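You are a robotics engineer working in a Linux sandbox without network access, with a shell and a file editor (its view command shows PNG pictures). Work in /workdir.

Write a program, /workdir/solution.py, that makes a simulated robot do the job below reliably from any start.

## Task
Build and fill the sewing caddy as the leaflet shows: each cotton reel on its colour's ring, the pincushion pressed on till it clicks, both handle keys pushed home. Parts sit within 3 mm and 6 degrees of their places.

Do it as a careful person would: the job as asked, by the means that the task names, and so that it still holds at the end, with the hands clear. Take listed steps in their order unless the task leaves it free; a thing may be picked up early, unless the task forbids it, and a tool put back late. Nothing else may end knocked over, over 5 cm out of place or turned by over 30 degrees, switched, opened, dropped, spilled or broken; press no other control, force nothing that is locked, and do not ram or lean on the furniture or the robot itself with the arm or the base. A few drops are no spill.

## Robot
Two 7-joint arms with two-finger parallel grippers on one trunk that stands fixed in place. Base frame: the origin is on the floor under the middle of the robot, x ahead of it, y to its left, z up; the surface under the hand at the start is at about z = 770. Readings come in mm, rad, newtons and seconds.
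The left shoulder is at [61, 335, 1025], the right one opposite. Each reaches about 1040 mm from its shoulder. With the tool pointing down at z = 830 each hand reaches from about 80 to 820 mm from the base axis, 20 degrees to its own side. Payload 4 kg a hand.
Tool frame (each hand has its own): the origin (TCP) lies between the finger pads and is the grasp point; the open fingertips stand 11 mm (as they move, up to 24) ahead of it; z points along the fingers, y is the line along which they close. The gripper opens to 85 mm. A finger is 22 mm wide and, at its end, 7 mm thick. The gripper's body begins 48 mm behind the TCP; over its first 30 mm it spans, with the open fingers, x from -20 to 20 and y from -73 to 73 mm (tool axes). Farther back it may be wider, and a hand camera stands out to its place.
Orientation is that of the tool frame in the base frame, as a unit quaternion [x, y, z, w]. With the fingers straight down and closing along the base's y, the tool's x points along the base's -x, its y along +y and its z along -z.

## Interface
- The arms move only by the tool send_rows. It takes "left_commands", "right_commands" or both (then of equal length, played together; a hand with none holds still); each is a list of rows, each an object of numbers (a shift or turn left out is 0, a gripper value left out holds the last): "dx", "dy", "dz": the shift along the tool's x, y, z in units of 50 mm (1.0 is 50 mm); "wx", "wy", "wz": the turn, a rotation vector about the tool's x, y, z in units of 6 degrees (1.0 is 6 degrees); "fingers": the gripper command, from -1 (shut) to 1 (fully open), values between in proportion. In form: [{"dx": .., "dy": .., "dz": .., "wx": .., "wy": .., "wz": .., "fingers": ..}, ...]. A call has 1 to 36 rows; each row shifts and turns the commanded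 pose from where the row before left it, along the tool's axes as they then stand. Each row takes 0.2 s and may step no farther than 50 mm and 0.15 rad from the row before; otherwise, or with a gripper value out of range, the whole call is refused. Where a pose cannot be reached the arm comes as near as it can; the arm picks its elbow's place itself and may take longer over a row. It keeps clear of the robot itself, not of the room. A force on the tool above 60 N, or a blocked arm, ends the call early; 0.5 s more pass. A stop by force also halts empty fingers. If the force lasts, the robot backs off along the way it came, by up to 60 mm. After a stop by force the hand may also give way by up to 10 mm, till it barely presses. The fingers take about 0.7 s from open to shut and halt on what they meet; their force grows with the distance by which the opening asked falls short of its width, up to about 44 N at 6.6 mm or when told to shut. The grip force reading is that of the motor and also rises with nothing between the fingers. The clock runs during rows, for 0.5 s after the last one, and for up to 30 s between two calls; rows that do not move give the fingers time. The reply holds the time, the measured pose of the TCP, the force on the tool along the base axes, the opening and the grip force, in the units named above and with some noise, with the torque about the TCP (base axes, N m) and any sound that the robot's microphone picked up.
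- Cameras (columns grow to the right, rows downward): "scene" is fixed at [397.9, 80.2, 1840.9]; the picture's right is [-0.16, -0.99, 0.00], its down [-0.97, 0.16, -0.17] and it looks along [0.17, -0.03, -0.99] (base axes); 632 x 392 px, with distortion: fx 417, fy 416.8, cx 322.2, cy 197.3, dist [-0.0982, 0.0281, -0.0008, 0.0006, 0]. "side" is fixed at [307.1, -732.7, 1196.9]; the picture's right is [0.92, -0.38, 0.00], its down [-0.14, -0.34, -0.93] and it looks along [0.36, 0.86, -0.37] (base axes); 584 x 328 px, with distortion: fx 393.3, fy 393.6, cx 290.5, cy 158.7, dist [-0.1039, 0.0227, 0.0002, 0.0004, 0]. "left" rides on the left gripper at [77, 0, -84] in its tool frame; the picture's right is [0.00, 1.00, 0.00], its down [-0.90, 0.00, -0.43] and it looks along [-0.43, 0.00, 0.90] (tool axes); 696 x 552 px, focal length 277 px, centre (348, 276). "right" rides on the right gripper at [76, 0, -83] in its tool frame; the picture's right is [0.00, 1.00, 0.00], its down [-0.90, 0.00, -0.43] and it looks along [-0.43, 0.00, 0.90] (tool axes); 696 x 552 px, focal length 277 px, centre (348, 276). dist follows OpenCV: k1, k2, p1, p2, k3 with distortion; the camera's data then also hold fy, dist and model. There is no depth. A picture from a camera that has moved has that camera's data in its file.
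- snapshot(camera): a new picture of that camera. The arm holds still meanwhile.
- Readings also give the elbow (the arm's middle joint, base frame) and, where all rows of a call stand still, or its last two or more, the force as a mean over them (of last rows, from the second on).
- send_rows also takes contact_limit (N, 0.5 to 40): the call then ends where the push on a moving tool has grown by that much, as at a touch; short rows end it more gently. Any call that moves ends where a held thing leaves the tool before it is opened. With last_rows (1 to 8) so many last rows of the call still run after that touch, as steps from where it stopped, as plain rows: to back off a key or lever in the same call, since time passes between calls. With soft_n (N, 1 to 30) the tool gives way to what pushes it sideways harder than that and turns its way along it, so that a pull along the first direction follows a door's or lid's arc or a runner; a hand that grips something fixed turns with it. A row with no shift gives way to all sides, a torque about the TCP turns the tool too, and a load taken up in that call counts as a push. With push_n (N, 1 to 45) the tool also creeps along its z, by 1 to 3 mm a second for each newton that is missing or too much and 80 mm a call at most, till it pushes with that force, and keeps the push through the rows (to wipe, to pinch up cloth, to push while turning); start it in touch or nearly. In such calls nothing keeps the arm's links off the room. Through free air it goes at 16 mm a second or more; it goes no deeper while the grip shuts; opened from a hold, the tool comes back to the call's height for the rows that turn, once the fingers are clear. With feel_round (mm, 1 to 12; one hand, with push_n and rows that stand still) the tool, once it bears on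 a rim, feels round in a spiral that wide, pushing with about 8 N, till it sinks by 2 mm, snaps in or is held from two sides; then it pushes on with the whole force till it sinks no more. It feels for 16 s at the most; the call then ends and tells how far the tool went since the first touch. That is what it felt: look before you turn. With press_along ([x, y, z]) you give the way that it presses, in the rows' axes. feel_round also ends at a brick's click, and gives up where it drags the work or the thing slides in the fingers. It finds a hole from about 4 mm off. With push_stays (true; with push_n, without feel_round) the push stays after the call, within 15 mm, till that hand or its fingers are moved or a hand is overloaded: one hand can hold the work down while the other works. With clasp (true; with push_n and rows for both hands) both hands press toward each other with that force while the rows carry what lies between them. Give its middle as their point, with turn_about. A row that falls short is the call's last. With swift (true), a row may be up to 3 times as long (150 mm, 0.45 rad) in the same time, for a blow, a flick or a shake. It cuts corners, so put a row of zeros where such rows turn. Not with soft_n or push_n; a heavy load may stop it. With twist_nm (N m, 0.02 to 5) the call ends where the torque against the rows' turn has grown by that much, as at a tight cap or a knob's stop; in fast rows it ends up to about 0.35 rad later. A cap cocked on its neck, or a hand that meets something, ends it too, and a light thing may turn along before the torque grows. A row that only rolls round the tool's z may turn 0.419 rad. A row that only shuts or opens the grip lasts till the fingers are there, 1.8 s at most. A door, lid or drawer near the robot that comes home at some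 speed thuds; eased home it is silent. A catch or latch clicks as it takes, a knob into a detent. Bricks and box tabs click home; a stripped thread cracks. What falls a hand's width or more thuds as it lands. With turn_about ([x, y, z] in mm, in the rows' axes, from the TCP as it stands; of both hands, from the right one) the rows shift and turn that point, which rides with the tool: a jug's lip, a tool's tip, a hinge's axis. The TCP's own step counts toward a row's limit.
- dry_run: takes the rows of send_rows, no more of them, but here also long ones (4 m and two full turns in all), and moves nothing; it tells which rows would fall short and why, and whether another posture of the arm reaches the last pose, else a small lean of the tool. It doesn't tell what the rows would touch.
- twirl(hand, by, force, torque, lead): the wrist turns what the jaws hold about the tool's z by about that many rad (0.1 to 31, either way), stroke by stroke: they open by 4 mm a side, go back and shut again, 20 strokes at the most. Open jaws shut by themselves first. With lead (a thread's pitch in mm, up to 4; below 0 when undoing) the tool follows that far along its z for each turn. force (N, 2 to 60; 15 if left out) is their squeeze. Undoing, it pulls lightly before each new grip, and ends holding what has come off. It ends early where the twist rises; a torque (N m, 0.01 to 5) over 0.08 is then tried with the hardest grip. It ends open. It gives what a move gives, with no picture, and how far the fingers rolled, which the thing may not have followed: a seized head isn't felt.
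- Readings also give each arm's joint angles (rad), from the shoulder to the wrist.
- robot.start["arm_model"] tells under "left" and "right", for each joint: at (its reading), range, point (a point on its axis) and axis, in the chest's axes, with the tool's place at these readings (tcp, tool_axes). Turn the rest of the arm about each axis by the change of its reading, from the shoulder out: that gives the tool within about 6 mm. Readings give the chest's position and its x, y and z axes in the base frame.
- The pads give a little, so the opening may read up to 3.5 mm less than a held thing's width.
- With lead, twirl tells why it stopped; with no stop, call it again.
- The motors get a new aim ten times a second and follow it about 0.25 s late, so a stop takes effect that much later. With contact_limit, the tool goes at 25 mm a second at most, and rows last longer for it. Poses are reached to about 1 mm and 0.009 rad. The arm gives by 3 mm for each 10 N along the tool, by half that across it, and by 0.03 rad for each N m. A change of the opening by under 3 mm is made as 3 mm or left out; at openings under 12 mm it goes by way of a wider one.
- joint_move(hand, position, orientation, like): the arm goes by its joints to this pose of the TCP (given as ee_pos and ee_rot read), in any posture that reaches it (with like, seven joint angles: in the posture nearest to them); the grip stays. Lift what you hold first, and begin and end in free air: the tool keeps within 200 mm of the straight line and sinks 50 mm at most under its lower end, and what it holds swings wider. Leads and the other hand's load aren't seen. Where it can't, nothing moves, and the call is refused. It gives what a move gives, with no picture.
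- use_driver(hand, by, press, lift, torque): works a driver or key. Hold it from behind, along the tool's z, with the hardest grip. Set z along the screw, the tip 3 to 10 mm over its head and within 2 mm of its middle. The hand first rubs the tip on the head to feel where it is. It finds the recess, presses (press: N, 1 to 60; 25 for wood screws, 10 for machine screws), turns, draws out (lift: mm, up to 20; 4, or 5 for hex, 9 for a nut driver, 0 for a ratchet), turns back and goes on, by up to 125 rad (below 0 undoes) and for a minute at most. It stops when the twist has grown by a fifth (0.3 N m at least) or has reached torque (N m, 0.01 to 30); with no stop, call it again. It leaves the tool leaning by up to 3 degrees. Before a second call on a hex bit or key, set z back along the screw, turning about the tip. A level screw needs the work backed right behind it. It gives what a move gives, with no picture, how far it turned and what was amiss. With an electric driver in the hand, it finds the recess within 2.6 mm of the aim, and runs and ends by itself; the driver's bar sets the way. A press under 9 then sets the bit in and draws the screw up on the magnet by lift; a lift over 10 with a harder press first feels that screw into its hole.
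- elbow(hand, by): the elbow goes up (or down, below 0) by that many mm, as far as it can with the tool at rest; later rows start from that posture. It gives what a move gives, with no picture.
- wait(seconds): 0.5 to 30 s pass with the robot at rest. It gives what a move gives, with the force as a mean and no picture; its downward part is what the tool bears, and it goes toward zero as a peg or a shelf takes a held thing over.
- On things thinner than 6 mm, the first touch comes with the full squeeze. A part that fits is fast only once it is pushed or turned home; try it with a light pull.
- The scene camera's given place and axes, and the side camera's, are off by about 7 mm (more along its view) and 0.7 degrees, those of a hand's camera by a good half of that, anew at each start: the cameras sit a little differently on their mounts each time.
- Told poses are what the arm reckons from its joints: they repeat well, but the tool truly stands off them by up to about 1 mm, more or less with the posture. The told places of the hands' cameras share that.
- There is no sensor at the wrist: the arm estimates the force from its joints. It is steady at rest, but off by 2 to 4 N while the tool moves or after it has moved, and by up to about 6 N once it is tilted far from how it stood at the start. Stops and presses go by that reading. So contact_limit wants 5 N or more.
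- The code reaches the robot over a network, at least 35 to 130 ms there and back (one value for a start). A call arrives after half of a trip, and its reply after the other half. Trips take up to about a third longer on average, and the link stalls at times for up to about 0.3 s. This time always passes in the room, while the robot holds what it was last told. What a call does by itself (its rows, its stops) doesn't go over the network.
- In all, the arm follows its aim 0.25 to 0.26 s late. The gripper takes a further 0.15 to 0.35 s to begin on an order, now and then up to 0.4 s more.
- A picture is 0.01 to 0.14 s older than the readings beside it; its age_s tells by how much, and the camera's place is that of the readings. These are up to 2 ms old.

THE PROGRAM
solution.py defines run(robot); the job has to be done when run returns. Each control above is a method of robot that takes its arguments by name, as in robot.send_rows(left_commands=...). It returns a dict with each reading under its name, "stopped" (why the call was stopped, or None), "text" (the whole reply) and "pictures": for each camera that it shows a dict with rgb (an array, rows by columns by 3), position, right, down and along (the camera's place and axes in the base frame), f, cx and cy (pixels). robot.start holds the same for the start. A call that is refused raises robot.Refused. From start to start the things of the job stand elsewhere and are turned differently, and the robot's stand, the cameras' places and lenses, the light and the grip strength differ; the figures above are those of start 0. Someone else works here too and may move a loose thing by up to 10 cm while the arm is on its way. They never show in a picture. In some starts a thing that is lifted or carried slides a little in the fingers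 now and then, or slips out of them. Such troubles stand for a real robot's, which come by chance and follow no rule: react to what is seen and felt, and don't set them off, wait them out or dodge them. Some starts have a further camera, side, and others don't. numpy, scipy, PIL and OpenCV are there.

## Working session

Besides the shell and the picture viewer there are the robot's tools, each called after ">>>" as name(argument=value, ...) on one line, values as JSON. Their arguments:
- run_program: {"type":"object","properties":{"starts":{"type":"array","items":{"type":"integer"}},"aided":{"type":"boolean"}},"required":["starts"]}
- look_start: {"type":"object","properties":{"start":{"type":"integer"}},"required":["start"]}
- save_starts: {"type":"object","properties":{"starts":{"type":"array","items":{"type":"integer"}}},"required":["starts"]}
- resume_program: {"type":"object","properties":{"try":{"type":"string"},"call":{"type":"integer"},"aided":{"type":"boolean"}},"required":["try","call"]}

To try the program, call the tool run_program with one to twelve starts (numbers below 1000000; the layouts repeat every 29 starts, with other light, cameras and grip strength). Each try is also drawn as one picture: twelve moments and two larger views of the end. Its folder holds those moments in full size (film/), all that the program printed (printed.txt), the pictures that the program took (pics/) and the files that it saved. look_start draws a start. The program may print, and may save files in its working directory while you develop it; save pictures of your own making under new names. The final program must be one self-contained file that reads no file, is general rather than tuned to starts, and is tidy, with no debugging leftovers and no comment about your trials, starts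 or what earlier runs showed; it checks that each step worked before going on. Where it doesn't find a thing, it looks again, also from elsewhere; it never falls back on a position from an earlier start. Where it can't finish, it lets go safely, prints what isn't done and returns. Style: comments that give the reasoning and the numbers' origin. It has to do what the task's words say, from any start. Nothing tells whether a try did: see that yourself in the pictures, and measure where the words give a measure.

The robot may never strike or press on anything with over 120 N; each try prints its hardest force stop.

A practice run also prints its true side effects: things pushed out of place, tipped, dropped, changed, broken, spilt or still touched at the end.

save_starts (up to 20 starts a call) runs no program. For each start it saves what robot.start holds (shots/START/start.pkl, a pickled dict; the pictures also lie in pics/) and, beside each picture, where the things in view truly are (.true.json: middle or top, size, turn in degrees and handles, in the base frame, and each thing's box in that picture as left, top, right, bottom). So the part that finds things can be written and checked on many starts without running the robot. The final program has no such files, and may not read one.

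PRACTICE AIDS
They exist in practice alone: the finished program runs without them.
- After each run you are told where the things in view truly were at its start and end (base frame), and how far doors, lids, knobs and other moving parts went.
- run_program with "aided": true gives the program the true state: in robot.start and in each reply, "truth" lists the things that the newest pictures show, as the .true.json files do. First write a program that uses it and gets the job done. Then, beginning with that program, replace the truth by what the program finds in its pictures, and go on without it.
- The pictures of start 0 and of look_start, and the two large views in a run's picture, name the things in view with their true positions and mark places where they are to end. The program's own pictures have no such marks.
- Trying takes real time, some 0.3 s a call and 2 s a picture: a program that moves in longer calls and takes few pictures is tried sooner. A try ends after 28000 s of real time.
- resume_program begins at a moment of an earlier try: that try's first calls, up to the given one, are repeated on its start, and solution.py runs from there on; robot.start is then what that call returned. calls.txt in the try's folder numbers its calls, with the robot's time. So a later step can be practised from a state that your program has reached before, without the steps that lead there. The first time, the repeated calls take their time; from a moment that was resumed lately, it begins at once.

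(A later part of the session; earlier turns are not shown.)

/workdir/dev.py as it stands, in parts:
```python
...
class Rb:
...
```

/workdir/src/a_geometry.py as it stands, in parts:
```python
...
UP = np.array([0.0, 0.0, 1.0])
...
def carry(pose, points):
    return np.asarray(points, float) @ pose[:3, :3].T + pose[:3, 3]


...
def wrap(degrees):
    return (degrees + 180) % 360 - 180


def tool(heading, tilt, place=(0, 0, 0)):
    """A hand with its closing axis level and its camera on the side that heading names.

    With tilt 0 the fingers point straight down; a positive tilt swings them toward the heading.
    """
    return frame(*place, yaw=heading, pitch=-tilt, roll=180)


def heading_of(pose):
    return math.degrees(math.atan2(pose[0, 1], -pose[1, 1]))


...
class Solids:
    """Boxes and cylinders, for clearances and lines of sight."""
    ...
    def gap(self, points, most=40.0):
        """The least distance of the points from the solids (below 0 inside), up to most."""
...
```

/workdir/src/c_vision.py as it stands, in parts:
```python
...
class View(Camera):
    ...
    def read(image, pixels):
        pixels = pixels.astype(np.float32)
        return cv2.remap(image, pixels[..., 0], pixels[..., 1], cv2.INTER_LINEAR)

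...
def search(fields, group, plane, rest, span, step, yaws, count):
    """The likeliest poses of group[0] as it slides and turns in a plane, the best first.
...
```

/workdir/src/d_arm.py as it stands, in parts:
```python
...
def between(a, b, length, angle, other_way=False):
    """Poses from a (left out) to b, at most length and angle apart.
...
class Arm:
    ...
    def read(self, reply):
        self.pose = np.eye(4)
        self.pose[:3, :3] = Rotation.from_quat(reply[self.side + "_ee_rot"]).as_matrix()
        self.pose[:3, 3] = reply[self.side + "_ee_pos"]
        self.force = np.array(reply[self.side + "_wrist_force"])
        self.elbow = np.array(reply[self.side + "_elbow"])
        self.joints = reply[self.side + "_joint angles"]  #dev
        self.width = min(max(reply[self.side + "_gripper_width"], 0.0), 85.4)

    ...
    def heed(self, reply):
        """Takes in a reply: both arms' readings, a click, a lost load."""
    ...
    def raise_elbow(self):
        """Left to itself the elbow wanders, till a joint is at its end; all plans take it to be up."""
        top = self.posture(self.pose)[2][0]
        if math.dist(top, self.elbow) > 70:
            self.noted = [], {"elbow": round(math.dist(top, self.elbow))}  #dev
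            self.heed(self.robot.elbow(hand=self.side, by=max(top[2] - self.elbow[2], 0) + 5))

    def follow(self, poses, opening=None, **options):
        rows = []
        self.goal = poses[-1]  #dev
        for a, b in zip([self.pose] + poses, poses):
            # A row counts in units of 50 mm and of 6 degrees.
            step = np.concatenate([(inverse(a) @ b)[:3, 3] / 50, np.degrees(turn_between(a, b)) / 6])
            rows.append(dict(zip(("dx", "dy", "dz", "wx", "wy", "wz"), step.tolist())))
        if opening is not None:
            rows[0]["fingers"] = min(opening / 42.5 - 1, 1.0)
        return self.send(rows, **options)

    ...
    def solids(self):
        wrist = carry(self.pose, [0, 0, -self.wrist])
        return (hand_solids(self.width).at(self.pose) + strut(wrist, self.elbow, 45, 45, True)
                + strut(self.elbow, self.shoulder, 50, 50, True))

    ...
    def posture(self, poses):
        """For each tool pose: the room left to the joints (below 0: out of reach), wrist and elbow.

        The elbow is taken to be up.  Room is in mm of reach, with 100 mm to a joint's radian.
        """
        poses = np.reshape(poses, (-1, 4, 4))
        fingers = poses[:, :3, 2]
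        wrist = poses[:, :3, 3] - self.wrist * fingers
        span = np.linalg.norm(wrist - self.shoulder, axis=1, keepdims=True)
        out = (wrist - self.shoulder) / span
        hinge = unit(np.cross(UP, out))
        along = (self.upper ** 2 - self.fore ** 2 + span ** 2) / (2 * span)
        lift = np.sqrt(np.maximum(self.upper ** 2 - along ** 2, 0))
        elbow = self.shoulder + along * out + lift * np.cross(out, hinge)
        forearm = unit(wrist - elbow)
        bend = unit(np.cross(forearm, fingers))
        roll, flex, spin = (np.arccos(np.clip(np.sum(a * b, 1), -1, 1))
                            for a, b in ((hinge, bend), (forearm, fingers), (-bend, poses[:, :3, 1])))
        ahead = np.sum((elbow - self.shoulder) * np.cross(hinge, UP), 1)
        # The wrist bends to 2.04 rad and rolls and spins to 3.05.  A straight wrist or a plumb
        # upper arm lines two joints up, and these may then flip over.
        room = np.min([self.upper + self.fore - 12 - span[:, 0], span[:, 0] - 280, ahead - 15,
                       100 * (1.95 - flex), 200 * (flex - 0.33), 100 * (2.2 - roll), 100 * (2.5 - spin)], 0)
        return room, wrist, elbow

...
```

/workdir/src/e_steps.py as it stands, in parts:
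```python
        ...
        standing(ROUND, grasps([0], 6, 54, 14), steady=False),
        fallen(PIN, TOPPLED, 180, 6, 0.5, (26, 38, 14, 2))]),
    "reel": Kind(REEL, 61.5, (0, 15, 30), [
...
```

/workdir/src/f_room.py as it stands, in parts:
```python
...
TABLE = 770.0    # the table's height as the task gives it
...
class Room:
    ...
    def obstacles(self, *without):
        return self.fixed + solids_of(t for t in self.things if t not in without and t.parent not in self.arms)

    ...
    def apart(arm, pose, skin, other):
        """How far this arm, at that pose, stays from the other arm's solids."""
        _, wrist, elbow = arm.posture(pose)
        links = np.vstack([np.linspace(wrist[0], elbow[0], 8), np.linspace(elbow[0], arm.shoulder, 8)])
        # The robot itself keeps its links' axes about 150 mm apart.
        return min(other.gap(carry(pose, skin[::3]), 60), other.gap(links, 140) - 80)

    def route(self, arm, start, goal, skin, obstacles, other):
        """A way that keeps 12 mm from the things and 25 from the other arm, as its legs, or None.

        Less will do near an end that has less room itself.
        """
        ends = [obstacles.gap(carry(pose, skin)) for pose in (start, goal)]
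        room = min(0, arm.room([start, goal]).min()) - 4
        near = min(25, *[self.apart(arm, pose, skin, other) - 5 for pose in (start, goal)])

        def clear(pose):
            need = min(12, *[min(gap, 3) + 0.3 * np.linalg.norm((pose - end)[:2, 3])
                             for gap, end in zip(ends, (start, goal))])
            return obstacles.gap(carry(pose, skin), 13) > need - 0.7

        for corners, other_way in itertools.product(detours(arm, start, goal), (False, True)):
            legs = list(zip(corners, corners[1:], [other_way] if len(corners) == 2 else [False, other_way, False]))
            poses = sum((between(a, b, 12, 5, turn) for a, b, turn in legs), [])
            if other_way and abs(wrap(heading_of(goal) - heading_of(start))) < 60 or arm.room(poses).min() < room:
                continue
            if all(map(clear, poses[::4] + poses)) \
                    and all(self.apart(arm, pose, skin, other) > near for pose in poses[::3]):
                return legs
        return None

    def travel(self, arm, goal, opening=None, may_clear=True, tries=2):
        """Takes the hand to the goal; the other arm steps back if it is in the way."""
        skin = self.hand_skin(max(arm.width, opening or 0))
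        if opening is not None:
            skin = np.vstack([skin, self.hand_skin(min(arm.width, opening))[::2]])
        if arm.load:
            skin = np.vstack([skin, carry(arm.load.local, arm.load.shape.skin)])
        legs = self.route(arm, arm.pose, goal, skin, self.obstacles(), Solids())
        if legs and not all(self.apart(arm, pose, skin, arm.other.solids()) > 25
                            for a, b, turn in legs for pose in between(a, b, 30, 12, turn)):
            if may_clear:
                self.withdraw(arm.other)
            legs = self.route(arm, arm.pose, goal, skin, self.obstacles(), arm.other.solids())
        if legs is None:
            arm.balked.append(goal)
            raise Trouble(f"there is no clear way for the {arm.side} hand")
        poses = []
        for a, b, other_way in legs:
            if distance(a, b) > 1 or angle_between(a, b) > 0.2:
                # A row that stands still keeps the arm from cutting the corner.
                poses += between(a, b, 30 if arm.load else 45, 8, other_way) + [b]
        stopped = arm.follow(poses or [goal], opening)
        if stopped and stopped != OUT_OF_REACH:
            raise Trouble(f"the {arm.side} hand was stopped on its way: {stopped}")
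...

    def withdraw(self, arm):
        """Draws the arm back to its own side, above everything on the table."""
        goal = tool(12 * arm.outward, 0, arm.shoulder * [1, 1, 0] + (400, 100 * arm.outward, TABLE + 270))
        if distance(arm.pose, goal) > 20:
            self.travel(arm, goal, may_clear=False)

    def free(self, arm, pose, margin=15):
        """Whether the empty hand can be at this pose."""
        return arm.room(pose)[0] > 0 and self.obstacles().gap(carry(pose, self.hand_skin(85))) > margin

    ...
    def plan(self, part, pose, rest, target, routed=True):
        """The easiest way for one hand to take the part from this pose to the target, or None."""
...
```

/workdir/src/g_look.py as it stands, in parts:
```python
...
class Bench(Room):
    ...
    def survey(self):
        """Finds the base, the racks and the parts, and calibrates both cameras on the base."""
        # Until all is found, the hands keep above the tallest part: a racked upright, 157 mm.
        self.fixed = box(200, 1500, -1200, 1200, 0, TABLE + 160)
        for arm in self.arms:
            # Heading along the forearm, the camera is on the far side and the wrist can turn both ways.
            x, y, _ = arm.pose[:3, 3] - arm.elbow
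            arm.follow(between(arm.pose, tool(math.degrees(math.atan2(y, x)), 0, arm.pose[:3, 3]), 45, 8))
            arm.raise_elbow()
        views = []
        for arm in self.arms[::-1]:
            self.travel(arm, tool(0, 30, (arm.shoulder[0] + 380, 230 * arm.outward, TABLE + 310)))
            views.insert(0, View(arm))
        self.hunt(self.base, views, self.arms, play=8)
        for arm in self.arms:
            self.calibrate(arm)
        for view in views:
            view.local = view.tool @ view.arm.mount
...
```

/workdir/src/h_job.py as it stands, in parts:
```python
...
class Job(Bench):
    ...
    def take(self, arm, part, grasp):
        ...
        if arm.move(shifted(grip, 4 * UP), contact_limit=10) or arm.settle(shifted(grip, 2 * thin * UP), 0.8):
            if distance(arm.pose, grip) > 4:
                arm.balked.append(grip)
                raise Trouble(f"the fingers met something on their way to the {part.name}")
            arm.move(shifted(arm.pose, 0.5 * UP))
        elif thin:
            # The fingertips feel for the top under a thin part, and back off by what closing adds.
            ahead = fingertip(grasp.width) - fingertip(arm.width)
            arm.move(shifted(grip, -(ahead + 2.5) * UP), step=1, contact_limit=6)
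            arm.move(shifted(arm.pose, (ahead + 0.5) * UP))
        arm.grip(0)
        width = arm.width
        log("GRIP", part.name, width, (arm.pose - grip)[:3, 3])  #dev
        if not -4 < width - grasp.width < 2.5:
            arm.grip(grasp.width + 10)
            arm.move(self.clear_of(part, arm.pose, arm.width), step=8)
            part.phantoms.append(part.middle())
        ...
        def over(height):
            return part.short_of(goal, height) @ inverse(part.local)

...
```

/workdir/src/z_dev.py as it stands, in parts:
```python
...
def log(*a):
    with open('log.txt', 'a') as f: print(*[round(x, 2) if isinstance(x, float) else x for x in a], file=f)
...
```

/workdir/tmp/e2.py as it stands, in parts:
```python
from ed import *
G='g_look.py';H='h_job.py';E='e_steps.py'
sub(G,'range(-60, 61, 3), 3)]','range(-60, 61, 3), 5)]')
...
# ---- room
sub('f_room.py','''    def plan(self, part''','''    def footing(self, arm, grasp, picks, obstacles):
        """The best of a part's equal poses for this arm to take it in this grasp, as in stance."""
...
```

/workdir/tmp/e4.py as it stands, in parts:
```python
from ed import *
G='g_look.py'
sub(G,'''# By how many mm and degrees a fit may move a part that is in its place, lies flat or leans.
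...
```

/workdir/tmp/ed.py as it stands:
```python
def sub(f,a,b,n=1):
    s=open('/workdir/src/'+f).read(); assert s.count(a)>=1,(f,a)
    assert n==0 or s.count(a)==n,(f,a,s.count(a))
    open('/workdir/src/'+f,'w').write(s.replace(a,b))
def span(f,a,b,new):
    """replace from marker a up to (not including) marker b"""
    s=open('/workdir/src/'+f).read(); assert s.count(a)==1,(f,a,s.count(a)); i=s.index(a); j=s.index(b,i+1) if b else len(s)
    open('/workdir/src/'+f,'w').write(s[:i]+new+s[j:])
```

```bash
cd /workdir; for spec in "41 738 746" "41 780 792" "44 436 447" "33 546 557"; do set -- $spec; W=150 ./R 15 $1 $2 $3 | grep -v " spot" | sed -e 's/room.*\] t/t/'; echo; done; W=150 ./L 15 41 'SPOT pin|GRIP pin|plan pin|review pin' | sed -n '10,45p'
```

```text
 . 449 r 1 c8 [ 643.4 -240. 821.9] err [ 0.5 -0.3 -0.1] 0.14 F [-2.6 2. 2.3] w 16.0 0.1 t 1165.9 2155 
 . 450 r 5 c6 [ 642.7 -239.2 818.3] err [-0.2 0.5 0.8] 0.14 F [-2.1 1.5 3.2] w 16.0 0.1 t 1167.5 2157 
 . 451 r 1 [ 642.8 -239.3 818.3] err [ 0.1 -0.1 -0.5] 0.11 F [-2.3 1.4 3. ] w 16.0 0.5 t 1168.2 2159 
 . 452 r 1 [ 642.7 -239.2 818.6] F [-2.3 1.4 2.8] w 0.0 26.2 t 1169.4 2161 
GRIP pin 0.0 [-0.17 0.47 -1.36]
 . 453 r 1 [ 642.6 -239.2 818.5] F [-2.3 1. 2.2] w 16.0 0.0 t 1170.5 2162 
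 . 454 r 3 [ 642.7 -240. 837.7] err [ 0.1 -0.8 0.3] 0.20 F [-2.1 1.9 -0.4] w 16.0 0.1 t 1171.7 2163 
TROUBLE the fingers closed to 0.0 mm on the pin call 454
 . 455 r 22 [ 586.5 -396.6 934.9] err [ 0. 1.3 -0.6] 0.29 F [-0.1 0.3 0.5] w 16.0 0.1 t 1177.5 2167 

 . 472 l 1 [ 651.3 -238.3 818.8] err [-0.1 0. -0.5] 0.22 F [3.2 2.2 2.9] w 15.6 0.0 t 1213.9 2230 
 . 473 l 1 [ 650.7 -239. 818.5] F [ 0.2 -0.2 1.5] w 0.0 26.9 t 1215.2 2235 
GRIP pin 0.0 [-0.37 0.09 -2.01]
 . 474 l 1 [ 651.7 -238.1 818.6] F [0.7 1.1 1.8] w 15.6 0.1 t 1216.4 2239 
 . 475 l 3 [ 650.6 -239.1 838.2] err [-1.1 -1. 0.3] 0.11 F [0.2 1.2 0.8] w 16.0 0.1 t 1217.5 2240 
TROUBLE the fingers closed to 0.0 mm on the pin call 475
 . 476 r 14 [ 586.9 -400.5 935.8] err [ 0.2 -0.5 0.3] 0.23 F [-0.8 -0.3 2. ] w 16.0 0.1 t 1220.9 224
 . 477 r 0 {'elbow': 84} [ 586.5 -400.2 935.6] F [-0.5 0.1 1.1] w 16.0 0.1 t 1222.0 2246 
 view 158 right
 . 479 l 23 [ 461.6 430.8 1040.4] err [1.5 0.9 0.4] 0.13 F [ 1.6 -0.3 0.3] w 16.0 0.0 t 1227.3 2251 
 . 480 r 12 [ 620.9 -290.4 986.6] err [ 0.3 -0.4 0.6] 0.24 F [ 0.6 -0.2 1.3] w 16.0 0.0 t 1230.3 2255 
 view 159 right
 . 482 r 11 [ 572.4 -185.6 935.9] err [0.6 0.5 0.4] 0.17 F [-0.6 0. 1.3] w 16.0 0.0 t 1233.2 2259 

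 view 81 left
review pin 0.71/32 (651.45 79.73 808.60 | 92.09 89.91 1.19)
 . 294 l 2 c10 [649.9 176.3 835.7] err [-0. -0.3 1.3] 0.16 F [ 0.8 2.1 -0.8] w 16.0 0.0 t 534.1 869 
 . 295 l 1 c8 [650. 176.4 832.4] err [ 0.1 -0.2 0. ] 0.16 F [1.1 2.2 0.5] w 16.0 0.0 t 534.8 870 
 . 296 l 5 c6 [650.4 176.9 829.2] err [0.5 0.3 1.3] 0.26 F [0.7 2.3 2.6] w 15.5 0.0 t 536.4 872 
 . 297 l 1 [650.4 176.8 829.2] err [ 0. -0.1 -0.5] 0.00 F [1. 2. 2.] w 16.0 0.2 t 537.2 874 
 . 298 l 1 [650.6 177.1 829. ] F [3.6 2.3 1.9] w 0.0 21.5 t 538.5 879 
GRIP pin 0.0 [ 0.67 0.49 -1.39]
 . 299 l 1 [649.6 176.8 829.2] F [0.5 2.7 3. ] w 16.0 0.0 t 539.7 884 
 . 300 l 3 [649.9 176.9 847.1] err [ 0.3 0.1 -0.8] 0.26 F [ 0.7 1.8 -2.6] w 16.0 0.0 t 540.9 887 
TROUBLE the fingers closed to 0.0 mm on the pin call 300
 . 301 l 19 [527.7 48.6 943.6] err [0.1 0.2 1.3] 0.48 F [ 0.6 0.8 -1.9] w 16.0 0.1 t 545.3 892 

 view 98 right
review pin 0.56/34 (652.54 -159.40 769.70 | 129.22 58.30 -1.91)
 . 360 r 2 c10 [ 605.4 -107. 843.7] err [ 0.3 -0.6 0.7] 0.35 F [-1. 0.4 -1.1] w 16.1 0.0 t 677.6 1134 
 . 361 r 1 c8 [ 605. -105.8 840.1] err [-0.1 0.6 -0.9] 0.28 F [ 0.7 1.1 -0.5] w 16.1 0.1 t 678.4 1135 
 . 362 r 4 c6 [ 604.7 -106.7 836.6] err [-0.4 -0.3 0.1] 0.42 F [ 0.2 1.1 -0.7] w 16.1 0.1 t 679.8 1136 
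 . 363 r 1 [ 604.7 -107. 837.6] err [ 0. -0.3 0.5] 0.00 F [-0.3 1.5 -0.6] w 16.1 0.1 t 680.6 1137 
 . 364 r 1 [ 604.8 -107. 837.7] F [ 0.1 1.5 -0.7] w 0.0 24.7 t 682.0 1138 
GRIP pin 0.0 [-0.31 -0.6 -1.3 ]
 . 365 r 1 [ 604.8 -107. 837.7] F [ 0.1 1.5 -0.8] w 16.1 0.0 t 683.3 1139 
 . 366 r 3 [ 604.9 -107.1 854.8] err [ 0.1 -0.1 -0.1] 0.19 F [-0.5 0.6 -0.5] w 16.1 0.0 t 684.5 1141 
TROUBLE the fingers closed to 0.0 mm on the pin call 366
 . 367 r 15 [ 578.9 -266.6 944.3] err [0.1 0. 0.4] 0.25 F [-0.9 1.9 0.9] w 16.1 0.1 t 688.1 1145 

316:SPOT pincushion 3.0 0.13/197 (526.81 -71.66 862.52 | 60.54 -0.08 -0.04) 0 None
326:SPOT pincushion 3.0 0.14/170 (526.81 -71.66 862.52 | 60.54 -0.08 -0.04) 0 None
331:SPOT pincushion 3.0 0.14/170 (526.81 -71.66 862.52 | 60.54 -0.08 -0.04) 0 None
345:SPOT pincushion 3.0 0.16/71 (526.81 -71.66 862.52 | 60.54 -0.08 -0.04) 0 None
346:SPOT pincushion 3.0 0.16/71 (526.81 -71.66 862.52 | 60.54 -0.08 -0.04) 0 None
355:SPOT pincushion 3.0 0.03/128 (526.81 -71.66 862.52 | 60.54 -0.08 -0.04) 0 None
358:SPOT pincushion 3.0 0.03/128 (526.81 -71.66 862.52 | 60.54 -0.08 -0.04) 0 None
369:SPOT pincushion 3.0 0.24/41 (526.81 -71.66 862.52 | 60.54 -0.08 -0.04) 0 None
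370:SPOT pincushion 3.0 0.24/41 (526.81 -71.66 862.52 | 60.54 -0.08 -0.04) 0 None
378:SPOT pincushion 3.0 0.12/87 (526.81 -71.66 862.52 | 60.54 -0.08 -0.04) 0 None
383:SPOT pincushion 3.0 0.12/87 (526.81 -71.66 862.52 | 60.54 -0.08 -0.04) 0 None
394:SPOT pincushion 3.0 0.23/17 (526.81 -71.66 862.52 | 60.54 -0.08 -0.04) 0 None
398:SPOT pincushion 3.0 0.23/17 (526.81 -71.66 862.52 | 60.54 -0.08 -0.04) 0 None
407:SPOT pincushion 3.0 0.06/47 (526.81 -71.66 862.52 | 60.54 -0.08 -0.04) 0 None
408:SPOT pincushion 3.0 0.06/47 (526.81 -71.66 862.52 | 60.54 -0.08 -0.04) 0 None
420:SPOT pincushion 6.2 0.49/214 (528.82 -109.07 825.91 | 121.20 65.96 -13.19) 1 None
421:plan pincushion right tilt 27 w 43 cost 9.4 head -47 RELAY
425:review pincushion 0.52/73 (532.76 -117.03 845.40 | -44.40 23.38 -171.73)
428:review pincushion 0.62/61 (532.83 -118.51 848.14 | -44.41 23.36 -172.75)
432:GRIP pincushion 42.8 [ 0.39 -0.19  0.13]
472:plan pincushion right tilt -40 w 43 cost 16.8 head -60 
476:review pincushion 0.19/68 (409.48 -119.63 791.38 | -29.75 90.00 30.47)
485:SPOT pincushion 10.1 0.57/200 (418.38 -125.13 790.18 | 119.73 -0.01 0.00) 1 None
486:plan pincushion right tilt -50 w 43 cost 16.0 head 120 
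490:review pincushion 0.64/74 (430.13 -145.88 790.23 | 120.12 89.97 0.12)
493:review pincushion 0.76/71 (429.23 -144.57 790.29 | 120.89 89.95 1.43)
498:GRIP pincushion 42.0 [-0.42 -0.12 -0.27]
526:plan pin right tilt 10 w 6 cost 0.0 head 6 
531:review pin 0.54/22 (-84.36 99.71 -19.00 | 110.00 -0.01 -0.04)
535:review pin 0.62/56 (-84.12 99.84 -19.01 | 110.00 -0.00 0.01)
539:GRIP pin 6.1 [ 0.17 -0.35  0.61]
559:plan pin right tilt 10 w 6 cost 0.0 head -4 
563:review pin 0.47/22 (-42.33 99.97 -19.00 | 100.00 0.00 -0.03)
567:review pin 0.49/56 (-42.08 100.08 -19.00 | 100.00 0.01 -0.05)
571:GRIP pin 6.1 [ 0.19 -0.14  0.77]
591:plan pin right tilt 10 w 6 cost 0.0 head -4 
```

```bash
cd /workdir; W=150 ./L 15 41 'SPOT pin |GRIP pin |plan pin |review pin ' | awk -F: '$1>600 && $1<1230' | head -60; W=150 ./R 15 41 690 738 | grep -v "^ \." | tail -22
```

```text
605:GRIP pin 6.1 [-0.37  0.07 -1.06]
630:SPOT pin 15.2 0.77/183 (668.83 -285.44 795.35 | 119.72 -1.22 0.08) 1 None
631:plan pin right tilt -39 w 6 cost 16.9 head 120 
635:review pin 0.89/70 (689.58 -321.59 794.54 | 123.49 88.82 3.80)
646:plan pin right tilt -39 w 6 cost 16.9 head 120 
649:review pin 0.90/70 (689.52 -321.07 794.61 | 123.60 88.85 3.86)
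660:plan pin right tilt -39 w 6 cost 16.9 head 120 
663:review pin 0.92/70 (689.73 -321.16 794.70 | 123.74 88.89 3.91)
674:plan pin right tilt -39 w 6 cost 16.9 head 120 
677:review pin 0.86/70 (689.45 -321.59 794.78 | 123.86 88.92 4.18)
688:plan pin right tilt -39 w 6 cost 16.8 head 120 
691:review pin 0.91/70 (689.59 -321.10 794.83 | 123.95 88.95 4.13)
702:plan pin right tilt -39 w 6 cost 16.8 head 120 
705:review pin 0.91/70 (689.21 -321.63 794.89 | 124.06 88.97 4.33)
716:plan pin right tilt -39 w 6 cost 16.8 head 120 
719:review pin 0.90/70 (689.54 -321.80 794.97 | 124.24 89.01 4.44)
730:plan pin right tilt -39 w 6 cost 16.8 head 120 
733:review pin 0.93/70 (689.55 -321.77 795.01 | 124.33 89.03 4.57)
736:review pin 0.82/78 (689.43 -321.21 795.18 | 124.64 89.09 4.90)
742:GRIP pin 0.0 [-0.17  0.47 -1.36]
766:SPOT pin 16.1 0.81/186 (668.59 -287.21 795.43 | 110.74 -1.88 -0.01) 1 None
767:plan pin left tilt 38 w 6 cost 15.5 head -69 
773:review pin 0.89/70 (684.57 -327.37 794.09 | 110.29 88.15 -0.44)
776:review pin 0.80/70 (683.98 -326.58 794.19 | 110.29 88.15 -0.32)
782:GRIP pin 0.0 [-0.37  0.09 -2.01]
806:SPOT pin 14.6 0.71/198 (684.83 -281.46 796.58 | 133.66 -0.94 0.01) 1 None
807:plan pin right tilt 39 w 6 cost 16.6 head -46 
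811:review pin 0.88/70 (713.63 -312.28 795.81 | 133.96 89.04 0.31)
815:review pin 0.92/70 (712.97 -312.45 795.80 | 133.96 89.04 0.54)
821:GRIP pin 0.0 [-0.44  0.57 -1.97]
845:SPOT pin 18.8 0.84/191 (674.69 -290.31 796.29 | 116.51 -1.15 -0.00) 1 None
846:plan pin right tilt -39 w 6 cost 15.9 head 117 
849:review pin 0.93/70 (693.11 -326.50 795.57 | 116.52 88.90 0.08)
860:plan pin right tilt -39 w 6 cost 15.8 head 116 
863:review pin 0.92/70 (692.82 -326.65 795.66 | 116.52 88.94 0.16)
866:review pin 0.85/78 (692.47 -325.56 795.83 | 116.53 89.00 0.10)
873:GRIP pin 0.0 [-0.4   0.1  -1.26]
895:SPOT pin 17.8 0.84/186 (674.79 -290.34 795.59 | 116.51 -0.99 0.00) 1 None
896:plan pin right tilt -39 w 6 cost 16.7 head 117 
899:review pin 0.92/70 (693.41 -326.93 794.95 | 116.53 89.04 0.02)
910:plan pin right tilt -39 w 6 cost 16.7 head 117 
913:review pin 0.93/70 (693.38 -326.99 795.03 | 116.53 89.07 0.05)
924:plan pin right tilt -39 w 6 cost 16.7 head 116 
927:review pin 0.91/70 (693.50 -327.36 795.12 | 116.54 89.11 0.03)
938:plan pin right tilt -39 w 6 cost 16.7 head 117 
941:review pin 0.91/70 (693.12 -326.93 795.25 | 116.54 89.16 0.03)
952:plan pin right tilt -39 w 6 cost 16.6 head 117 
955:review pin 0.91/70 (693.15 -327.15 795.32 | 116.54 89.19 0.18)
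958:review pin 0.84/78 (693.09 -326.65 795.50 | 116.55 89.26 0.03)
964:GRIP pin 0.0 [ 0.07  0.97 -1.71]
986:SPOT pin 14.7 0.79/190 (675.13 -291.29 795.77 | 115.81 -0.74 0.01) 1 None
987:plan pin right tilt -39 w 6 cost 16.8 head 116 
990:review pin 0.95/70 (693.23 -328.12 795.30 | 116.58 89.29 0.71)
993:review pin 0.86/78 (692.72 -328.08 795.45 | 116.63 89.33 1.02)
999:GRIP pin 0.0 [-0.49  0.32 -1.44]
1020:SPOT pin 14.6 0.74/210 (685.91 -284.85 797.05 | 132.62 -1.06 0.00) 1 None
1021:plan pin right tilt 39 w 6 cost 16.8 head -47 
1025:review pin 0.86/70 (714.52 -316.49 796.12 | 132.74 88.89 0.13)
1029:review pin 0.91/70 (713.93 -316.33 796.10 | 132.74 88.89 0.27)
1035:GRIP pin 0.0 [-0.89 -0.67 -2.21]
 view 144 right
review base 0.20/97 (568.40 -44.91 805.78 | -72.85 -0.01 -0.02)
hunt base 0.33/282 (479.80 -541.26 806.32 | 129.14 -0.11 -0.10)
 view 145 left
hunt base 0.40/1075 (557.02 1.13 806.82 | -73.29 -0.02 0.08)
 view 146 right
hunt base 0.84/1170 (569.49 -44.93 805.35 | -73.33 0.09 0.03)
plan pin right tilt -39 w 6 cost 16.8 head 120 
 view 147 right
review pin 0.90/70 (689.54 -321.80 794.97 | 124.24 89.01 4.44)
 view 148 right
review base 0.19/92 (568.92 -45.26 806.17 | -72.95 -0.01 0.01)
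hunt base 0.38/498 (431.07 -553.39 805.91 | -69.85 0.03 0.08)
 view 149 left
hunt base 0.40/1061 (556.49 0.99 806.57 | -73.30 -0.05 -0.00)
 view 150 right
hunt base 0.85/1170 (568.91 -45.58 805.08 | -73.23 0.03 -0.03)
plan pin right tilt -39 w 6 cost 16.8 head 120 
 view 151 right
review pin 0.93/70 (689.55 -321.77 795.01 | 124.33 89.03 4.57)
 view 152 right
review pin 0.82/78 (689.43 -321.21 795.18 | 124.64 89.09 4.90)
```

```bash
cd /workdir; cat > t13.py <<'E'
import re,glob
for f in sorted(glob.glob('runs/01[45]_*/log.txt')):
    L=open(f).read().split('\n');plan=rev=None
    for i,l in enumerate(L):
        if l.startswith('plan'): plan=l
        if l.startswith('review') and plan and l.split()[1]==plan.split()[1]: rev=l
        if l.startswith('GRIP') and "'contact_limit': 6" in L[i-3]:
            m=re.search(r'err (\[.*?\]).*F (\[.*?\])',L[i-3])
            print(f[5:16],plan[5:48],'|',l[5:],'C' if 'CONTACT' in L[i-3] else '-',m[1],m[2],re.search(r'\((.*?)\|',rev)[1].split()[2])
E
python t13.py | sed -e 's/  */ /g' | cut -c1-170
```

```text
015_start1/ divider left tilt 36 w 73 cost 21.6 head 87 | divider 72.8 [-0.42 -1. -1.13] - [-0. -1.1 1.4] [-0.1 -0.4 0.9] 797.38
015_start1/ divider left tilt 36 w 73 cost 21.8 head 90 | divider 72.8 [ 0.42 0.24 -1.56] - [0.3 0.1 0.9] [3.3 1.5 0.4] 797.52
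015_start1/ thimble left tilt 10 w 19 cost 3.2 head -62 | thimble 19.1 [ 0.31 0.25 -0.85] - [ 0.4 -0.2 1.6] [1.6 0.1 1.6] 780.01
015_start1/ thimble right tilt -50 w 19 cost 20.1 head | thimble 18.0 [-0.81 -0.11 -0.5 ] C [-0.7 -0.1 1.5] [-0.5 -1.6 -0.2] 780.18
015_start1/ pin right tilt -40 w 6 cost 16.0 head -63 | pin 6.1 [-0.29 0.62 -1.01] - [-0.2 0.5 1.5] [ 1.5 -2.1 0.1] 773.35
015_start1/ upright left tilt 47 w 32 cost 14.0 head 92 | upright 31.9 [ 0.41 0.1 -2.14] - [ 0.4 0.3 -0.2] [1.6 1.7 1.1] 800.47
015_start2/ divider left tilt 20 w 73 cost 2.6 head -75 | divider 72.9 [-0.09 -0.62 -0.25] - [0.2 0.3 1.8] [-1.2 -1.2 3. ] 771.86
015_start2/ divider right tilt -40 w 73 cost 15.3 head | divider 72.9 [ 0.5 -0.33 0.45] C [0.7 0.7 5. ] [-1.2 2.1 5. ] 772.01
015_start2/ pin left tilt 60 w 6 cost 15.1 head -83 | pin 0.0 [ 0.2 0.19 -1.79] - [ 0. -0. -0.4] [-2.7 -2.6 -0.9] 797.60
015_start2/ pin left tilt 60 w 6 cost 12.9 head -75 | pin 0.0 [-0.25 0.02 -1.68] - [-0.2 0. -0. ] [-2. -2.2 -1.5] 797.26
015_start2/ pin left tilt 60 w 6 cost 14.1 head -76 | pin 5.6 [-0.15 -0.23 -1.38] - [-0.1 -0.5 0.4] [-1.9 -2.5 -1.2] 797.58
015_start2/ upright right tilt -20 w 32 cost 27.3 head | upright 32.0 [ 0.52 0.41 -0.95] - [0.2 0.2 1.6] [-1.2 -0.4 4.9] 775.47
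015_start33 pin right tilt -18 w 6 cost 6.9 head 130 | pin 0.0 [-0.31 -0.6 -1.3 ] - [-0.4 -0.3 0.1] [ 0.2 1.1 -0.7] 769.70
015_start33 pin right tilt 31 w 6 cost 7.8 head -39 | pin 5.9 [ 0.3 0.6 -2.1] - [0.2 0.6 0.2] [ 0.4 0.6 -0.6] 770.82
015_start34 divider left tilt 0 w 73 cost 2.3 head 35 R | divider 72.8 [-0.23 -0.14 -1.07] - [0.3 0.2 1. ] [-1.7 -1.4 1.2] 773.19
015_start34 divider right tilt -40 w 73 cost 17.2 head | divider 72.0 [ 0.2 -0.5 0.67] C [-0.6 1.1 5.8] [0. 2.8 3. ] 772.25
015_start34 divider right tilt -40 w 73 cost 16.8 head | divider 72.8 [-0.47 0.35 -0.43] - [-0.1 0.2 2.6] [0.1 2.7 3.4] 772.23
015_start34 pin right tilt -30 w 6 cost 14.4 head 91 | pin 6.1 [ 0.07 0.63 -0.47] - [ 0.2 -0.3 2. ] [-2.2 1.8 4.9] 796.59
015_start41 thimble right tilt -50 w 19 cost 26.9 head | thimble 17.3 [-0.02 0.21 -1.91] - [0.3 0.3 0.5] [-2.3 1. 3.4] 779.79
015_start41 pin right tilt -39 w 6 cost 16.8 head 120 | pin 0.0 [-0.17 0.47 -1.36] - [-0.2 0.5 0.8] [-2.1 1.5 3.2] 795.18
015_start41 pin left tilt 38 w 6 cost 15.5 head -69 | pin 0.0 [-0.37 0.09 -2.01] - [0.3 0.8 0.8] [2.2 2.4 3.7] 794.19
015_start41 pin right tilt 39 w 6 cost 16.6 head -46 | pin 0.0 [-0.44 0.57 -1.97] - [-0.2 0.1 0.2] [-1.6 0.8 1.8] 795.80
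015_start41 pin right tilt -39 w 6 cost 15.8 head 116 | pin 0.0 [-0.4 0.1 -1.26] - [ 0.1 -0.2 0.5] [-1.7 1.8 2.6] 795.83
015_start41 pin right tilt -39 w 6 cost 16.6 head 117 | pin 0.0 [ 0.07 0.97 -1.71] - [0.3 0.9 0.9] [-1.3 1. 2.7] 795.50
015_start41 pin right tilt -39 w 6 cost 16.8 head 116 | pin 0.0 [-0.49 0.32 -1.44] - [-0.3 0.2 0.8] [-1.9 1.5 3.6] 795.45
015_start41 pin right tilt 39 w 6 cost 16.8 head -47 | pin 0.0 [-0.89 -0.67 -2.21] - [-0.9 -0.8 0.1] [-1.8 1.4 1.3] 796.10
015_start41 pin right tilt 49 w 6 cost 18.7 head -49 | pin 0.0 [-0.35 -0.25 -2.61] - [-0.2 -0.2 0.1] [-2.7 2.7 3.1] 795.62
015_start41 pin right tilt -29 w 6 cost 21.2 head 129 | pin 5.5 [ 0.69 -0.13 -1.31] - [1.1 0.1 1.2] [-2.5 1.6 3.9] 794.89
015_start41 key left tilt -48 w 16 cost 22.1 head 99 RE | key 16.0 [-0.3 -0.14 0.42] C [-0.2 -0.2 2.5] [0.7 1.1 1.1] 784.49
015_start41 key right tilt 0 w 16 cost 4.4 head 60 RELA | key 16.0 [ 0.3 -0.3 -2.23] - [ 0.2 -0.3 0.2] [-1. -0.4 3.7] 777.88
015_start42 divider right tilt 44 w 73 cost 19.4 head 8 | divider 73.3 [-0.21 0.29 -1.85] - [-0. 0.6 0.4] [-0.9 -0.5 1.4] 815.87
015_start42 divider right tilt -40 w 73 cost 17.3 head | divider 72.8 [-0.54 0.33 -0.69] C [-0.4 0.5 1.7] [-1. -1.7 4.3] 808.73
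015_start42 divider left tilt -40 w 73 cost 27.8 head 1 | divider 72.8 [ 0.38 0.2 -0.9 ] - [ 0.9 -0.1 2.2] [-3.8 -0.6 1.1] 772.71
015_start42 pin left tilt 50 w 6 cost 15.7 head -110 | pin 0.0 [ 0.08 1.53 -1.36] - [-0.5 0.2 1.5] [-1.7 0. -2.7] 809.37
015_start42 pin left tilt 50 w 6 cost 16.0 head -108 | pin 0.0 [ 0.79 0.43 -1.03] - [ 0.1 -0.1 1.6] [-3.5 2.7 -0.4] 809.16
015_start42 pin right tilt -40 w 6 cost 16.4 head -104 | pin 0.0 [ 0.35 -0.76 -1.7 ] - [ 0.1 -0.5 1. ] [0.7 0.1 4. ] 809.44
015_start42 key left tilt 8 w 15 cost 3.4 head -3 RELAY | key 14.8 [ 0.23 -0.36 0.48] - [ 0.1 -0.1 1.5] [-0.9 1.6 1.3] 778.93
015_start42 key left tilt 10 w 15 cost 3.6 head -60 REL | key 14.8 [ 0.18 -0.58 -1.43] - [ 0.1 -0.7 1.1] [0.4 2. 0.1] 777.92
015_start42 key left tilt 10 w 15 cost 3.6 head -60 REL | key 14.8 [ 0.22 0.09 -1.34] - [0.2 0.1 1.1] [-1.5 0.4 -1. ] 777.94
015_start42 key left tilt 10 w 15 cost 3.6 head -60 REL | key 14.8 [ 0.49 -0.16 -1.42] - [ 0.4 -0.3 1.1] [-0.4 1.2 -1.9] 777.91
015_start42 key left tilt 9 w 15 cost 8.4 head -62 RELA | key 15.1 [ 0.06 0.29 -2.12] - [-0. 0.5 0.3] [-1.7 0.2 -3. ] 786.47
015_start42 key left tilt 10 w 15 cost 3.6 head -60 REL | key 14.8 [ 0.93 -0.17 -1.37] - [ 0.1 -0.1 1.1] [ 0.6 -1.7 -1.7] 777.86
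015_start42 key left tilt 10 w 15 cost 3.6 head -60 REL | key 14.8 [ 0.58 -0.02 -1.3 ] - [ 0.6 -0.2 1.2] [-0.5 1.7 0.7] 777.90
015_start42 key left tilt 10 w 15 cost 3.6 head -60 REL | key 15.1 [-0.24 0.26 -1.37] - [-0. 0.4 1.2] [-1.5 -0.3 -0.3] 777.86
015_start42 key left tilt 10 w 15 cost 3.6 head -60 REL | key 15.1 [ 0.35 -0.37 -1.35] - [ 0.4 -0.5 1.2] [-0.4 3.3 -1.6] 777.95
015_start42 key left tilt 10 w 15 cost 3.6 head -60 REL | key 14.8 [ 0.41 0.21 -1.41] - [0.7 0.3 1.2] [-0.1 0.1 -2. ] 777.90
015_start42 key left tilt 10 w 15 cost 3.6 head -60 REL | key 14.8 [ 0.16 -0.46 -1.32] - [ 0.4 -0.3 1.2] [-0.8 1.2 0.3] 777.92
015_start42 key left tilt 10 w 15 cost 3.6 head -60 REL | key 15.1 [ 0.1 0.32 -1.52] - [-0.1 0.2 1.1] [-0.1 -2.1 -2.1] 777.91
015_start42 key left tilt 10 w 15 cost 3.6 head -60 REL | key 14.8 [ 1.04 0.33 -1.29] - [0.7 0.2 1.2] [ 0.9 0.2 -1.5] 777.89
015_start42 key left tilt 10 w 15 cost 3.6 head -60 REL | key 15.1 [ 0.21 -0.07 -1.19] - [-0.1 -0.4 1.1] [-1.1 1.3 -2.3] 777.88
015_start42 key left tilt 10 w 15 cost 3.6 head -60 REL | key 15.1 [-0.24 -0.4 -1.17] - [0.4 0.4 1.2] [-1.4 -0.1 -1.4] 777.86
015_start42 key left tilt 1 w 15 cost 3.0 head -60 RELA | key 14.8 [ 0.04 0.11 -1.78] - [ 0. 0.1 -0.3] [-0.3 1.2 -1.2] 779.65
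015_start42 key left tilt 10 w 15 cost 3.6 head -60 REL | key 14.8 [ 0.1 -0.83 -1.24] - [ 0.3 -0.6 1.3] [0.1 1.1 0.4] 777.93
015_start42 key left tilt 10 w 15 cost 3.6 head -60 REL | key 14.8 [ 0.05 0.11 -1.21] - [ 0.1 -0.1 1.3] [-0.7 -0.4 -3.2] 777.91
015_start43 divider right tilt 30 w 73 cost 4.0 head 77 | divider 72.8 [-0.73 0.28 0.91] C [ 0.3 -0.1 3.7] [-0.6 0.5 4.1] 772.60
015_start43 divider left tilt -30 w 73 cost 19.9 head 0 | divider 72.8 [ 0.98 0.3 -0.48] - [-0.1 -0.1 2.2] [ 1.1 -1. 4.2] 772.22
015_start43 divider left tilt -30 w 73 cost 19.3 head 1 | divider 72.8 [ 1.08 0.09 -0.79] - [0.5 0.1 1.9] [-0.6 -0.6 3.3] 772.34
015_start43 divider left tilt -30 w 73 cost 21.9 head 1 | divider 72.8 [-0.31 0.09 -0.84] - [ 0.1 -0.3 1.8] [ 2.7 -2.2 0.8] 772.57
015_start43 pin right tilt -18 w 6 cost 5.8 head 91 | pin 5.6 [-0.52 -0.03 -1.91] - [-0.6 -0. 0.7] [1.3 1.2 0.4] 770.31
015_start44 divider left tilt 10 w 73 cost 2.3 head -64 | divider 72.8 [ 0.91 -0.37 -0.69] - [ 0.1 -0.3 1. ] [ 0.7 0.4 -1.7] 772.66
015_start44 divider right tilt -40 w 73 cost 16.7 head | divider 72.8 [-0.26 0.36 0.65] C [0. 1.5 4.4] [-0.3 -1. 2.7] 772.21
015_start44 pin left tilt -50 w 6 cost 17.0 head 92 | pin 0.0 [ 0.67 0.49 -1.39] - [0.5 0.3 1.3] [0.7 2.3 2.6] 808.60
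015_start44 pin right tilt -30 w 6 cost 16.0 head -92 | pin 0.0 [-0.33 -0.03 -0.66] - [ 0.5 -0.1 1.1] [-1.1 -0.4 2.3] 809.39
015_start44 pin right tilt 50 w 6 cost 16.7 head 74 | pin 5.5 [-0.27 -0.93 -1.34] - [-0.3 -0.6 1.1] [-0.7 -0.4 2.1] 809.62
```

```bash
cd /workdir/tmp; cat ed.py; cat > e1.py <<'E'
from ed import *
sub('d_arm.py','''        self.joints = reply[self.side + "_joint angles"]  #dev
''','''        self.joints = np.array(reply[self.side + "_joint angles"])
''')
sub('d_arm.py','''    def follow(self, poses''','''    def twisted(self):
        """Whether shoulder or wrist is rolled over: the same reach, but with a joint near its end."""
        first, _, third, _, fifth, sixth, _ = self.joints
        return max(abs(first), abs(third)) > 1.9 or abs(fifth) > 2.4 or sixth < 0

    def untwist(self):
        """Rolls the joints back while the hand stays about where it is, high over the table."""
        bearing = self.bearing(self.pose[:3, 3])
        first, last = -self.outward * np.radians([bearing, wrap(heading_of(self.pose) - bearing)])
        self.noted = [], {"untwist": 1}  #dev
        self.heed(self.robot.joint_move(
            hand=self.side, position=self.pose[:3, 3].tolist(),
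            orientation=Rotation.from_matrix(self.pose[:3, :3]).as_quat().tolist(),
            like=[first, 0.4, 0, 1.4, 0, 1.3, last]))

    def follow(self, poses''')
sub('d_arm.py','''        # The wrist bends to 2.04 rad and rolls and spins to 3.05.  A straight wrist or a plumb
        # upper arm lines two joints up, and these may then flip over.
        room = np.min([self.upper + self.fore - 12 - span[:, 0], span[:, 0] - 280, ahead - 15,
''','''        # The wrist keeps before the trunk, and farther still before the other shoulder.
        x, y, _ = (wrist - self.shoulder).T
        before = x - 130 - 0.3 * np.maximum(-self.outward * y - 400, 0)
        # It bends to 2.04 rad and rolls and spins to 3.05.  A straight wrist or a plumb upper arm
        # lines two joints up, and these may then flip over.
        room = np.min([self.upper + self.fore - 12 - span[:, 0], span[:, 0] - 280, ahead - 15, before,
''')
sub('f_room.py','''    def route(self, arm, start, goal, skin, obstacles, other):
        """A way that keeps 12 mm from the things and 25 from the other arm, as its legs, or None.

        Less will do near an end that has less room itself.
        """
        ends = [obstacles.gap(carry(pose, skin)) for pose in (start, goal)]
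        room = min(0, arm.room([start, goal]).min()) - 4
''','''    def route(self, arm, start, goal, skin, obstacles, other, strain=4):
        """A way that keeps 12 mm from the things and 25 from the other arm, as its legs, or None.

        Less will do near an end that has less room itself.  The joints' room may lack by strain.
        """
        ends = [obstacles.gap(carry(pose, skin)) for pose in (start, goal)]
        room = min(0, arm.room([start, goal]).min()) - strain
''')
sub('f_room.py','''        legs = self.route(arm, arm.pose, goal, skin, self.obstacles(), Solids())
        if legs and not all(self.apart(arm, pose, skin, arm.other.solids()) > 25
                            for a, b, turn in legs for pose in between(a, b, 30, 12, turn)):
            if may_clear:
                self.withdraw(arm.other)
            legs = self.route(arm, arm.pose, goal, skin, self.obstacles(), arm.other.solids())
''','''
        def way(other):
            # At worst a strained arm falls short, which does no harm.
            ways = (self.route(arm, arm.pose, goal, skin, self.obstacles(), other, strain) for strain in (4, 70))
            return next(filter(None, ways), None)

        legs = way(Solids())
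        if legs and not all(self.apart(arm, pose, skin, arm.other.solids()) > 25
                            for a, b, turn in legs for pose in between(a, b, 30, 12, turn)):
            if may_clear:
                self.withdraw(arm.other)
            legs = way(arm.other.solids())
''')
sub('f_room.py','''            if may_clear:
                self.withdraw(arm.other)
            self.travel(arm, goal, opening, may_clear, tries - 1)
''','''            if may_clear:
                self.withdraw(arm.other)
            if arm.twisted():
                self.withdraw(arm, 1)
            self.travel(arm, goal, opening, may_clear, tries - 1)
''')
sub('f_room.py','''    def withdraw(self, arm):''','''    def withdraw(self, arm, tries=2):''')
sub('f_room.py','''            self.travel(arm, goal, may_clear=False)

    def free''','''            self.travel(arm, goal, may_clear=False, tries=tries)
        if arm.twisted():
            arm.untwist()

    def free''')
sub('f_room.py','return arm.room(pose)[0] > 0 and','return arm.room(pose)[0] > 5 and')
sub('g_look.py','''            arm.raise_elbow()
        views = []''','''            if arm.twisted():
                arm.untwist()
            arm.raise_elbow()
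        views = []''')
sub('e_steps.py','(26, 38, 14, 2)','(26, 14, 2)')
sub('h_job.py','-(ahead + 2.5) * UP','-(ahead + 7) * UP')
E
python e1.py; cd ..; python - <<'E'
from dev import *
j=Job(Rb(0))
for a in j.arms:
  for x,t,z in ((380,30,310),(430,30,310),(470,30,300),(450,25,300),(430,20,300),(470,25,290)):
    print(x,t,z,a.room(tool(0,t,(a.shoulder[0]+x,230*a.outward,TABLE+z))).round(),end=' | ')
  print()
E
```

```text
def sub(f,a,b,n=1):
    s=open('/workdir/src/'+f).read(); assert s.count(a)>=1,(f,a)
    assert n==0 or s.count(a)==n,(f,a,s.count(a))
    open('/workdir/src/'+f,'w').write(s.replace(a,b))
def span(f,a,b,new):
    """replace from marker a up to (not including) marker b"""
    s=open('/workdir/src/'+f).read(); assert s.count(a)==1,(f,a,s.count(a)); i=s.index(a); j=s.index(b,i+1) if b else len(s)
    open('/workdir/src/'+f,'w').write(s[:i]+new+s[j:])
380 30 310 [-69.] | 430 30 310 [-21.] | 470 30 300 [20.] | 450 25 300 [19.] | 430 20 300 [21.] | 470 25 290 [41.] | 
380 30 310 [-68.] | 430 30 310 [-21.] | 470 30 300 [20.] | 450 25 300 [19.] | 430 20 300 [21.] | 470 25 290 [41.] | 
```

```bash
cd /workdir/tmp; cat > e2.py <<'E'
from ed import *
sub('d_arm.py','''        first, _, third, _, fifth, sixth, _ = self.joints
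        return max(abs(first), abs(third)) > 1.9 or abs(fifth) > 2.4 or sixth < 0
''','''        first, second, third, _, fifth, sixth, _ = self.joints
        return max(abs(first), abs(third)) > 1.9 or second < -0.3 or abs(fifth) > 2.4 or sixth < 0
''')
E
python e2.py; cd ..; ls runs/015_start34 runs/015_start34/film | grep -v '^[svx][0-9]' | head -30; W=170 ./L 15 34 'pincushion' | awk -F: '$1>360 && $1<490' | head -40; cat t11.py; cat v3.py
```

```text
runs/015_start34:
calls.txt
film
film.png
log.txt
pics
printed.txt
solution.py

runs/015_start34/film:
00_0s.png
01_58s.png
02_135s.png
03_217s.png
04_366s.png
05_628s.png
06_1032s.png
07_1351s.png
08_1692s.png
09_2184s.png
10_2687s.png
11_3244s.png
363:GRIP pincushion 42.8 [-0.03 -0.63  0.11]
365:DROPPING pincushion 9
369:TROUBLE the pincushion slipped out of the left hand call 247
378:   spot pincushion 0.45/217 4.8 gap -1.5 1 lean None (473.25 172.44 813.76 | 118.58 39.09 2.16)
379:SPOT pincushion 3.0 0.14/191 (489.85 168.82 865.53 | -58.14 0.03 -0.23) 0 None
380:   spot pincushion 0.45/217 4.8 gap -1.5 1 lean None (473.25 172.44 813.76 | 118.58 39.09 2.16)
381:SPOT pincushion 3.0 0.14/191 (489.85 168.82 865.53 | -58.14 0.03 -0.23) 0 None
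392:SPOT pincushion 3.0 0.15/120 (489.85 168.82 865.53 | -58.14 0.03 -0.23) 0 None
393:SPOT pincushion 3.0 0.15/120 (489.85 168.82 865.53 | -58.14 0.03 -0.23) 0 None
400:SPOT pincushion 3.0 0.11/218 (489.85 168.82 865.53 | -58.14 0.03 -0.23) 0 None
401:   spot pincushion 0.46/155 5.0 gap -39.9 1  None (868.01 54.15 791.63 | 68.99 0.00 -0.00)
402:   spot pincushion 0.45/159 3.9 gap -39.7 1 lean None (857.91 58.59 804.23 | -114.18 -5.72 0.17)
403:   spot pincushion 0.56/75 5.0 gap -39.2 1 lean None (891.65 -55.10 816.20 | 165.12 -18.92 0.58)
404:   spot pincushion 0.58/150 7.8 gap -39.4 1 lean None (864.71 68.38 800.41 | 84.19 -15.74 0.07)
405:   spot pincushion 0.52/157 6.2 gap -39.1 1 lean None (861.02 54.75 799.54 | -110.14 -2.96 0.07)
406:SPOT pincushion 3.0 0.11/218 (489.85 168.82 865.53 | -58.14 0.03 -0.23) 0 None
417:SPOT pincushion 3.0 0.17/107 (489.85 168.82 865.53 | -58.14 0.03 -0.23) 0 None
418:   spot pincushion 0.54/74 4.5 gap 3.1 1 lean None (188.08 480.17 791.29 | 86.37 -2.27 0.00)
419:SPOT pincushion 3.0 0.17/107 (489.85 168.82 865.53 | -58.14 0.03 -0.23) 0 None
427:SPOT pincushion 3.0 0.15/59 (489.85 168.82 865.53 | -58.14 0.03 -0.23) 0 None
428:SPOT pincushion 3.0 0.15/59 (489.85 168.82 865.53 | -58.14 0.03 -0.23) 0 None
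437:   spot pincushion 0.64/28 3.8 gap -13.0 1 lean None (641.45 482.84 785.68 | -107.24 -6.89 0.10)
438:   spot pincushion 0.68/33 4.8 gap -13.0 1 lean None (651.67 480.87 784.85 | -106.45 -4.00 0.13)
439:SPOT pincushion 3.0 0.17/84 (489.85 168.82 865.53 | -58.14 0.03 -0.23) 0 None
440:   spot pincushion 0.64/28 3.8 gap -13.0 1 lean None (641.45 482.84 785.68 | -107.24 -6.89 0.10)
441:SPOT pincushion 3.0 0.17/84 (489.85 168.82 865.53 | -58.14 0.03 -0.23) 0 None
452:SPOT pincushion 3.0 0.13/67 (489.85 168.82 865.53 | -58.14 0.03 -0.23) 0 None
453:   spot pincushion 0.55/181 8.3 gap -38.8 1  None (864.71 -169.40 790.56 | 90.63 -0.01 -0.00)
454:   spot pincushion 0.57/179 9.2 gap -38.5 1  None (863.25 -92.58 790.63 | -90.81 -0.02 -0.00)
455:   spot pincushion 0.54/198 8.5 gap -39.0 1  None (863.08 -91.99 790.91 | 92.43 0.00 0.00)
456:   spot pincushion 0.57/173 8.3 gap -39.1 1 lean None (863.35 -90.83 790.38 | 96.04 -6.01 0.15)
457:   spot pincushion 0.51/74 3.9 gap -36.5 1 lean None (865.02 100.51 816.84 | 61.48 16.31 1.07)
458:SPOT pincushion 3.0 0.13/67 (489.85 168.82 865.53 | -58.14 0.03 -0.23) 0 None
469:SPOT pincushion 3.0 0.28/12 (489.85 168.82 865.53 | -58.14 0.03 -0.23) 0 None
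470:   spot pincushion 0.43/97 2.5 gap -1.8 1 lean None (577.06 -650.18 790.29 | -92.45 -1.73 -0.01)
471:SPOT pincushion 3.0 0.28/12 (489.85 168.82 865.53 | -58.14 0.03 -0.23) 0 None
478:SPOT pincushion 3.0 0.00/0 (489.85 168.82 865.53 | -58.14 0.03 -0.23) 0 None
479:SPOT pincushion 3.0 0.00/0 (489.85 168.82 865.53 | -58.14 0.03 -0.23) 0 None
480:TROUBLE the pincushion is nowhere to be seen call 303
481:===== pincushion
from dev import *
# t11.py RUN START STATE [span]: recognise again
D=rundir(int(sys.argv[1]),int(sys.argv[2]));j,V,p=getjob(D,int(sys.argv[3]));t=time.time()
c=np.append(p.middle()[:2],790);p.known=False
print(j.recognise(p,V,c,int((sys.argv+[120])[4])),time.time()-t);p.known=True
tile([cv2.resize(overlay(v,v.rgb,[p],j.things,s=3,pad=40),None,fx=1,fy=1) for v in V],'tmp/o.png',W=1500)
t=time.time();pl=j.plan(p,p.pose,p.rest,j.seating(p)) or j.plan_relay(p);print(pl and (pl.arm.side,pl.cost,pl.target.seated),time.time()-t)
t=time.time();b=j.blocker(p);print(b and b.name,time.time()-t)
# v3.py RUN_START state... : whole-picture overlays of the base (and the part)
from dev import *
ims=[]
for a in sys.argv[1:]:
    if '_' in a: D=glob.glob('/workdir/runs/*'+a.replace('_','_start'))[0];continue
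    V,T,p=getstate(D,int(a))
    for v in V:
        im=overlay(v,v.rgb,T,T,crop=(0,552,0,696),s=1);cv2.putText(im,f'{v.number}',(3,14),0,.5,(0,255,255));ims.append(im)
tile(ims,'tmp/o.png',W=1400)
```

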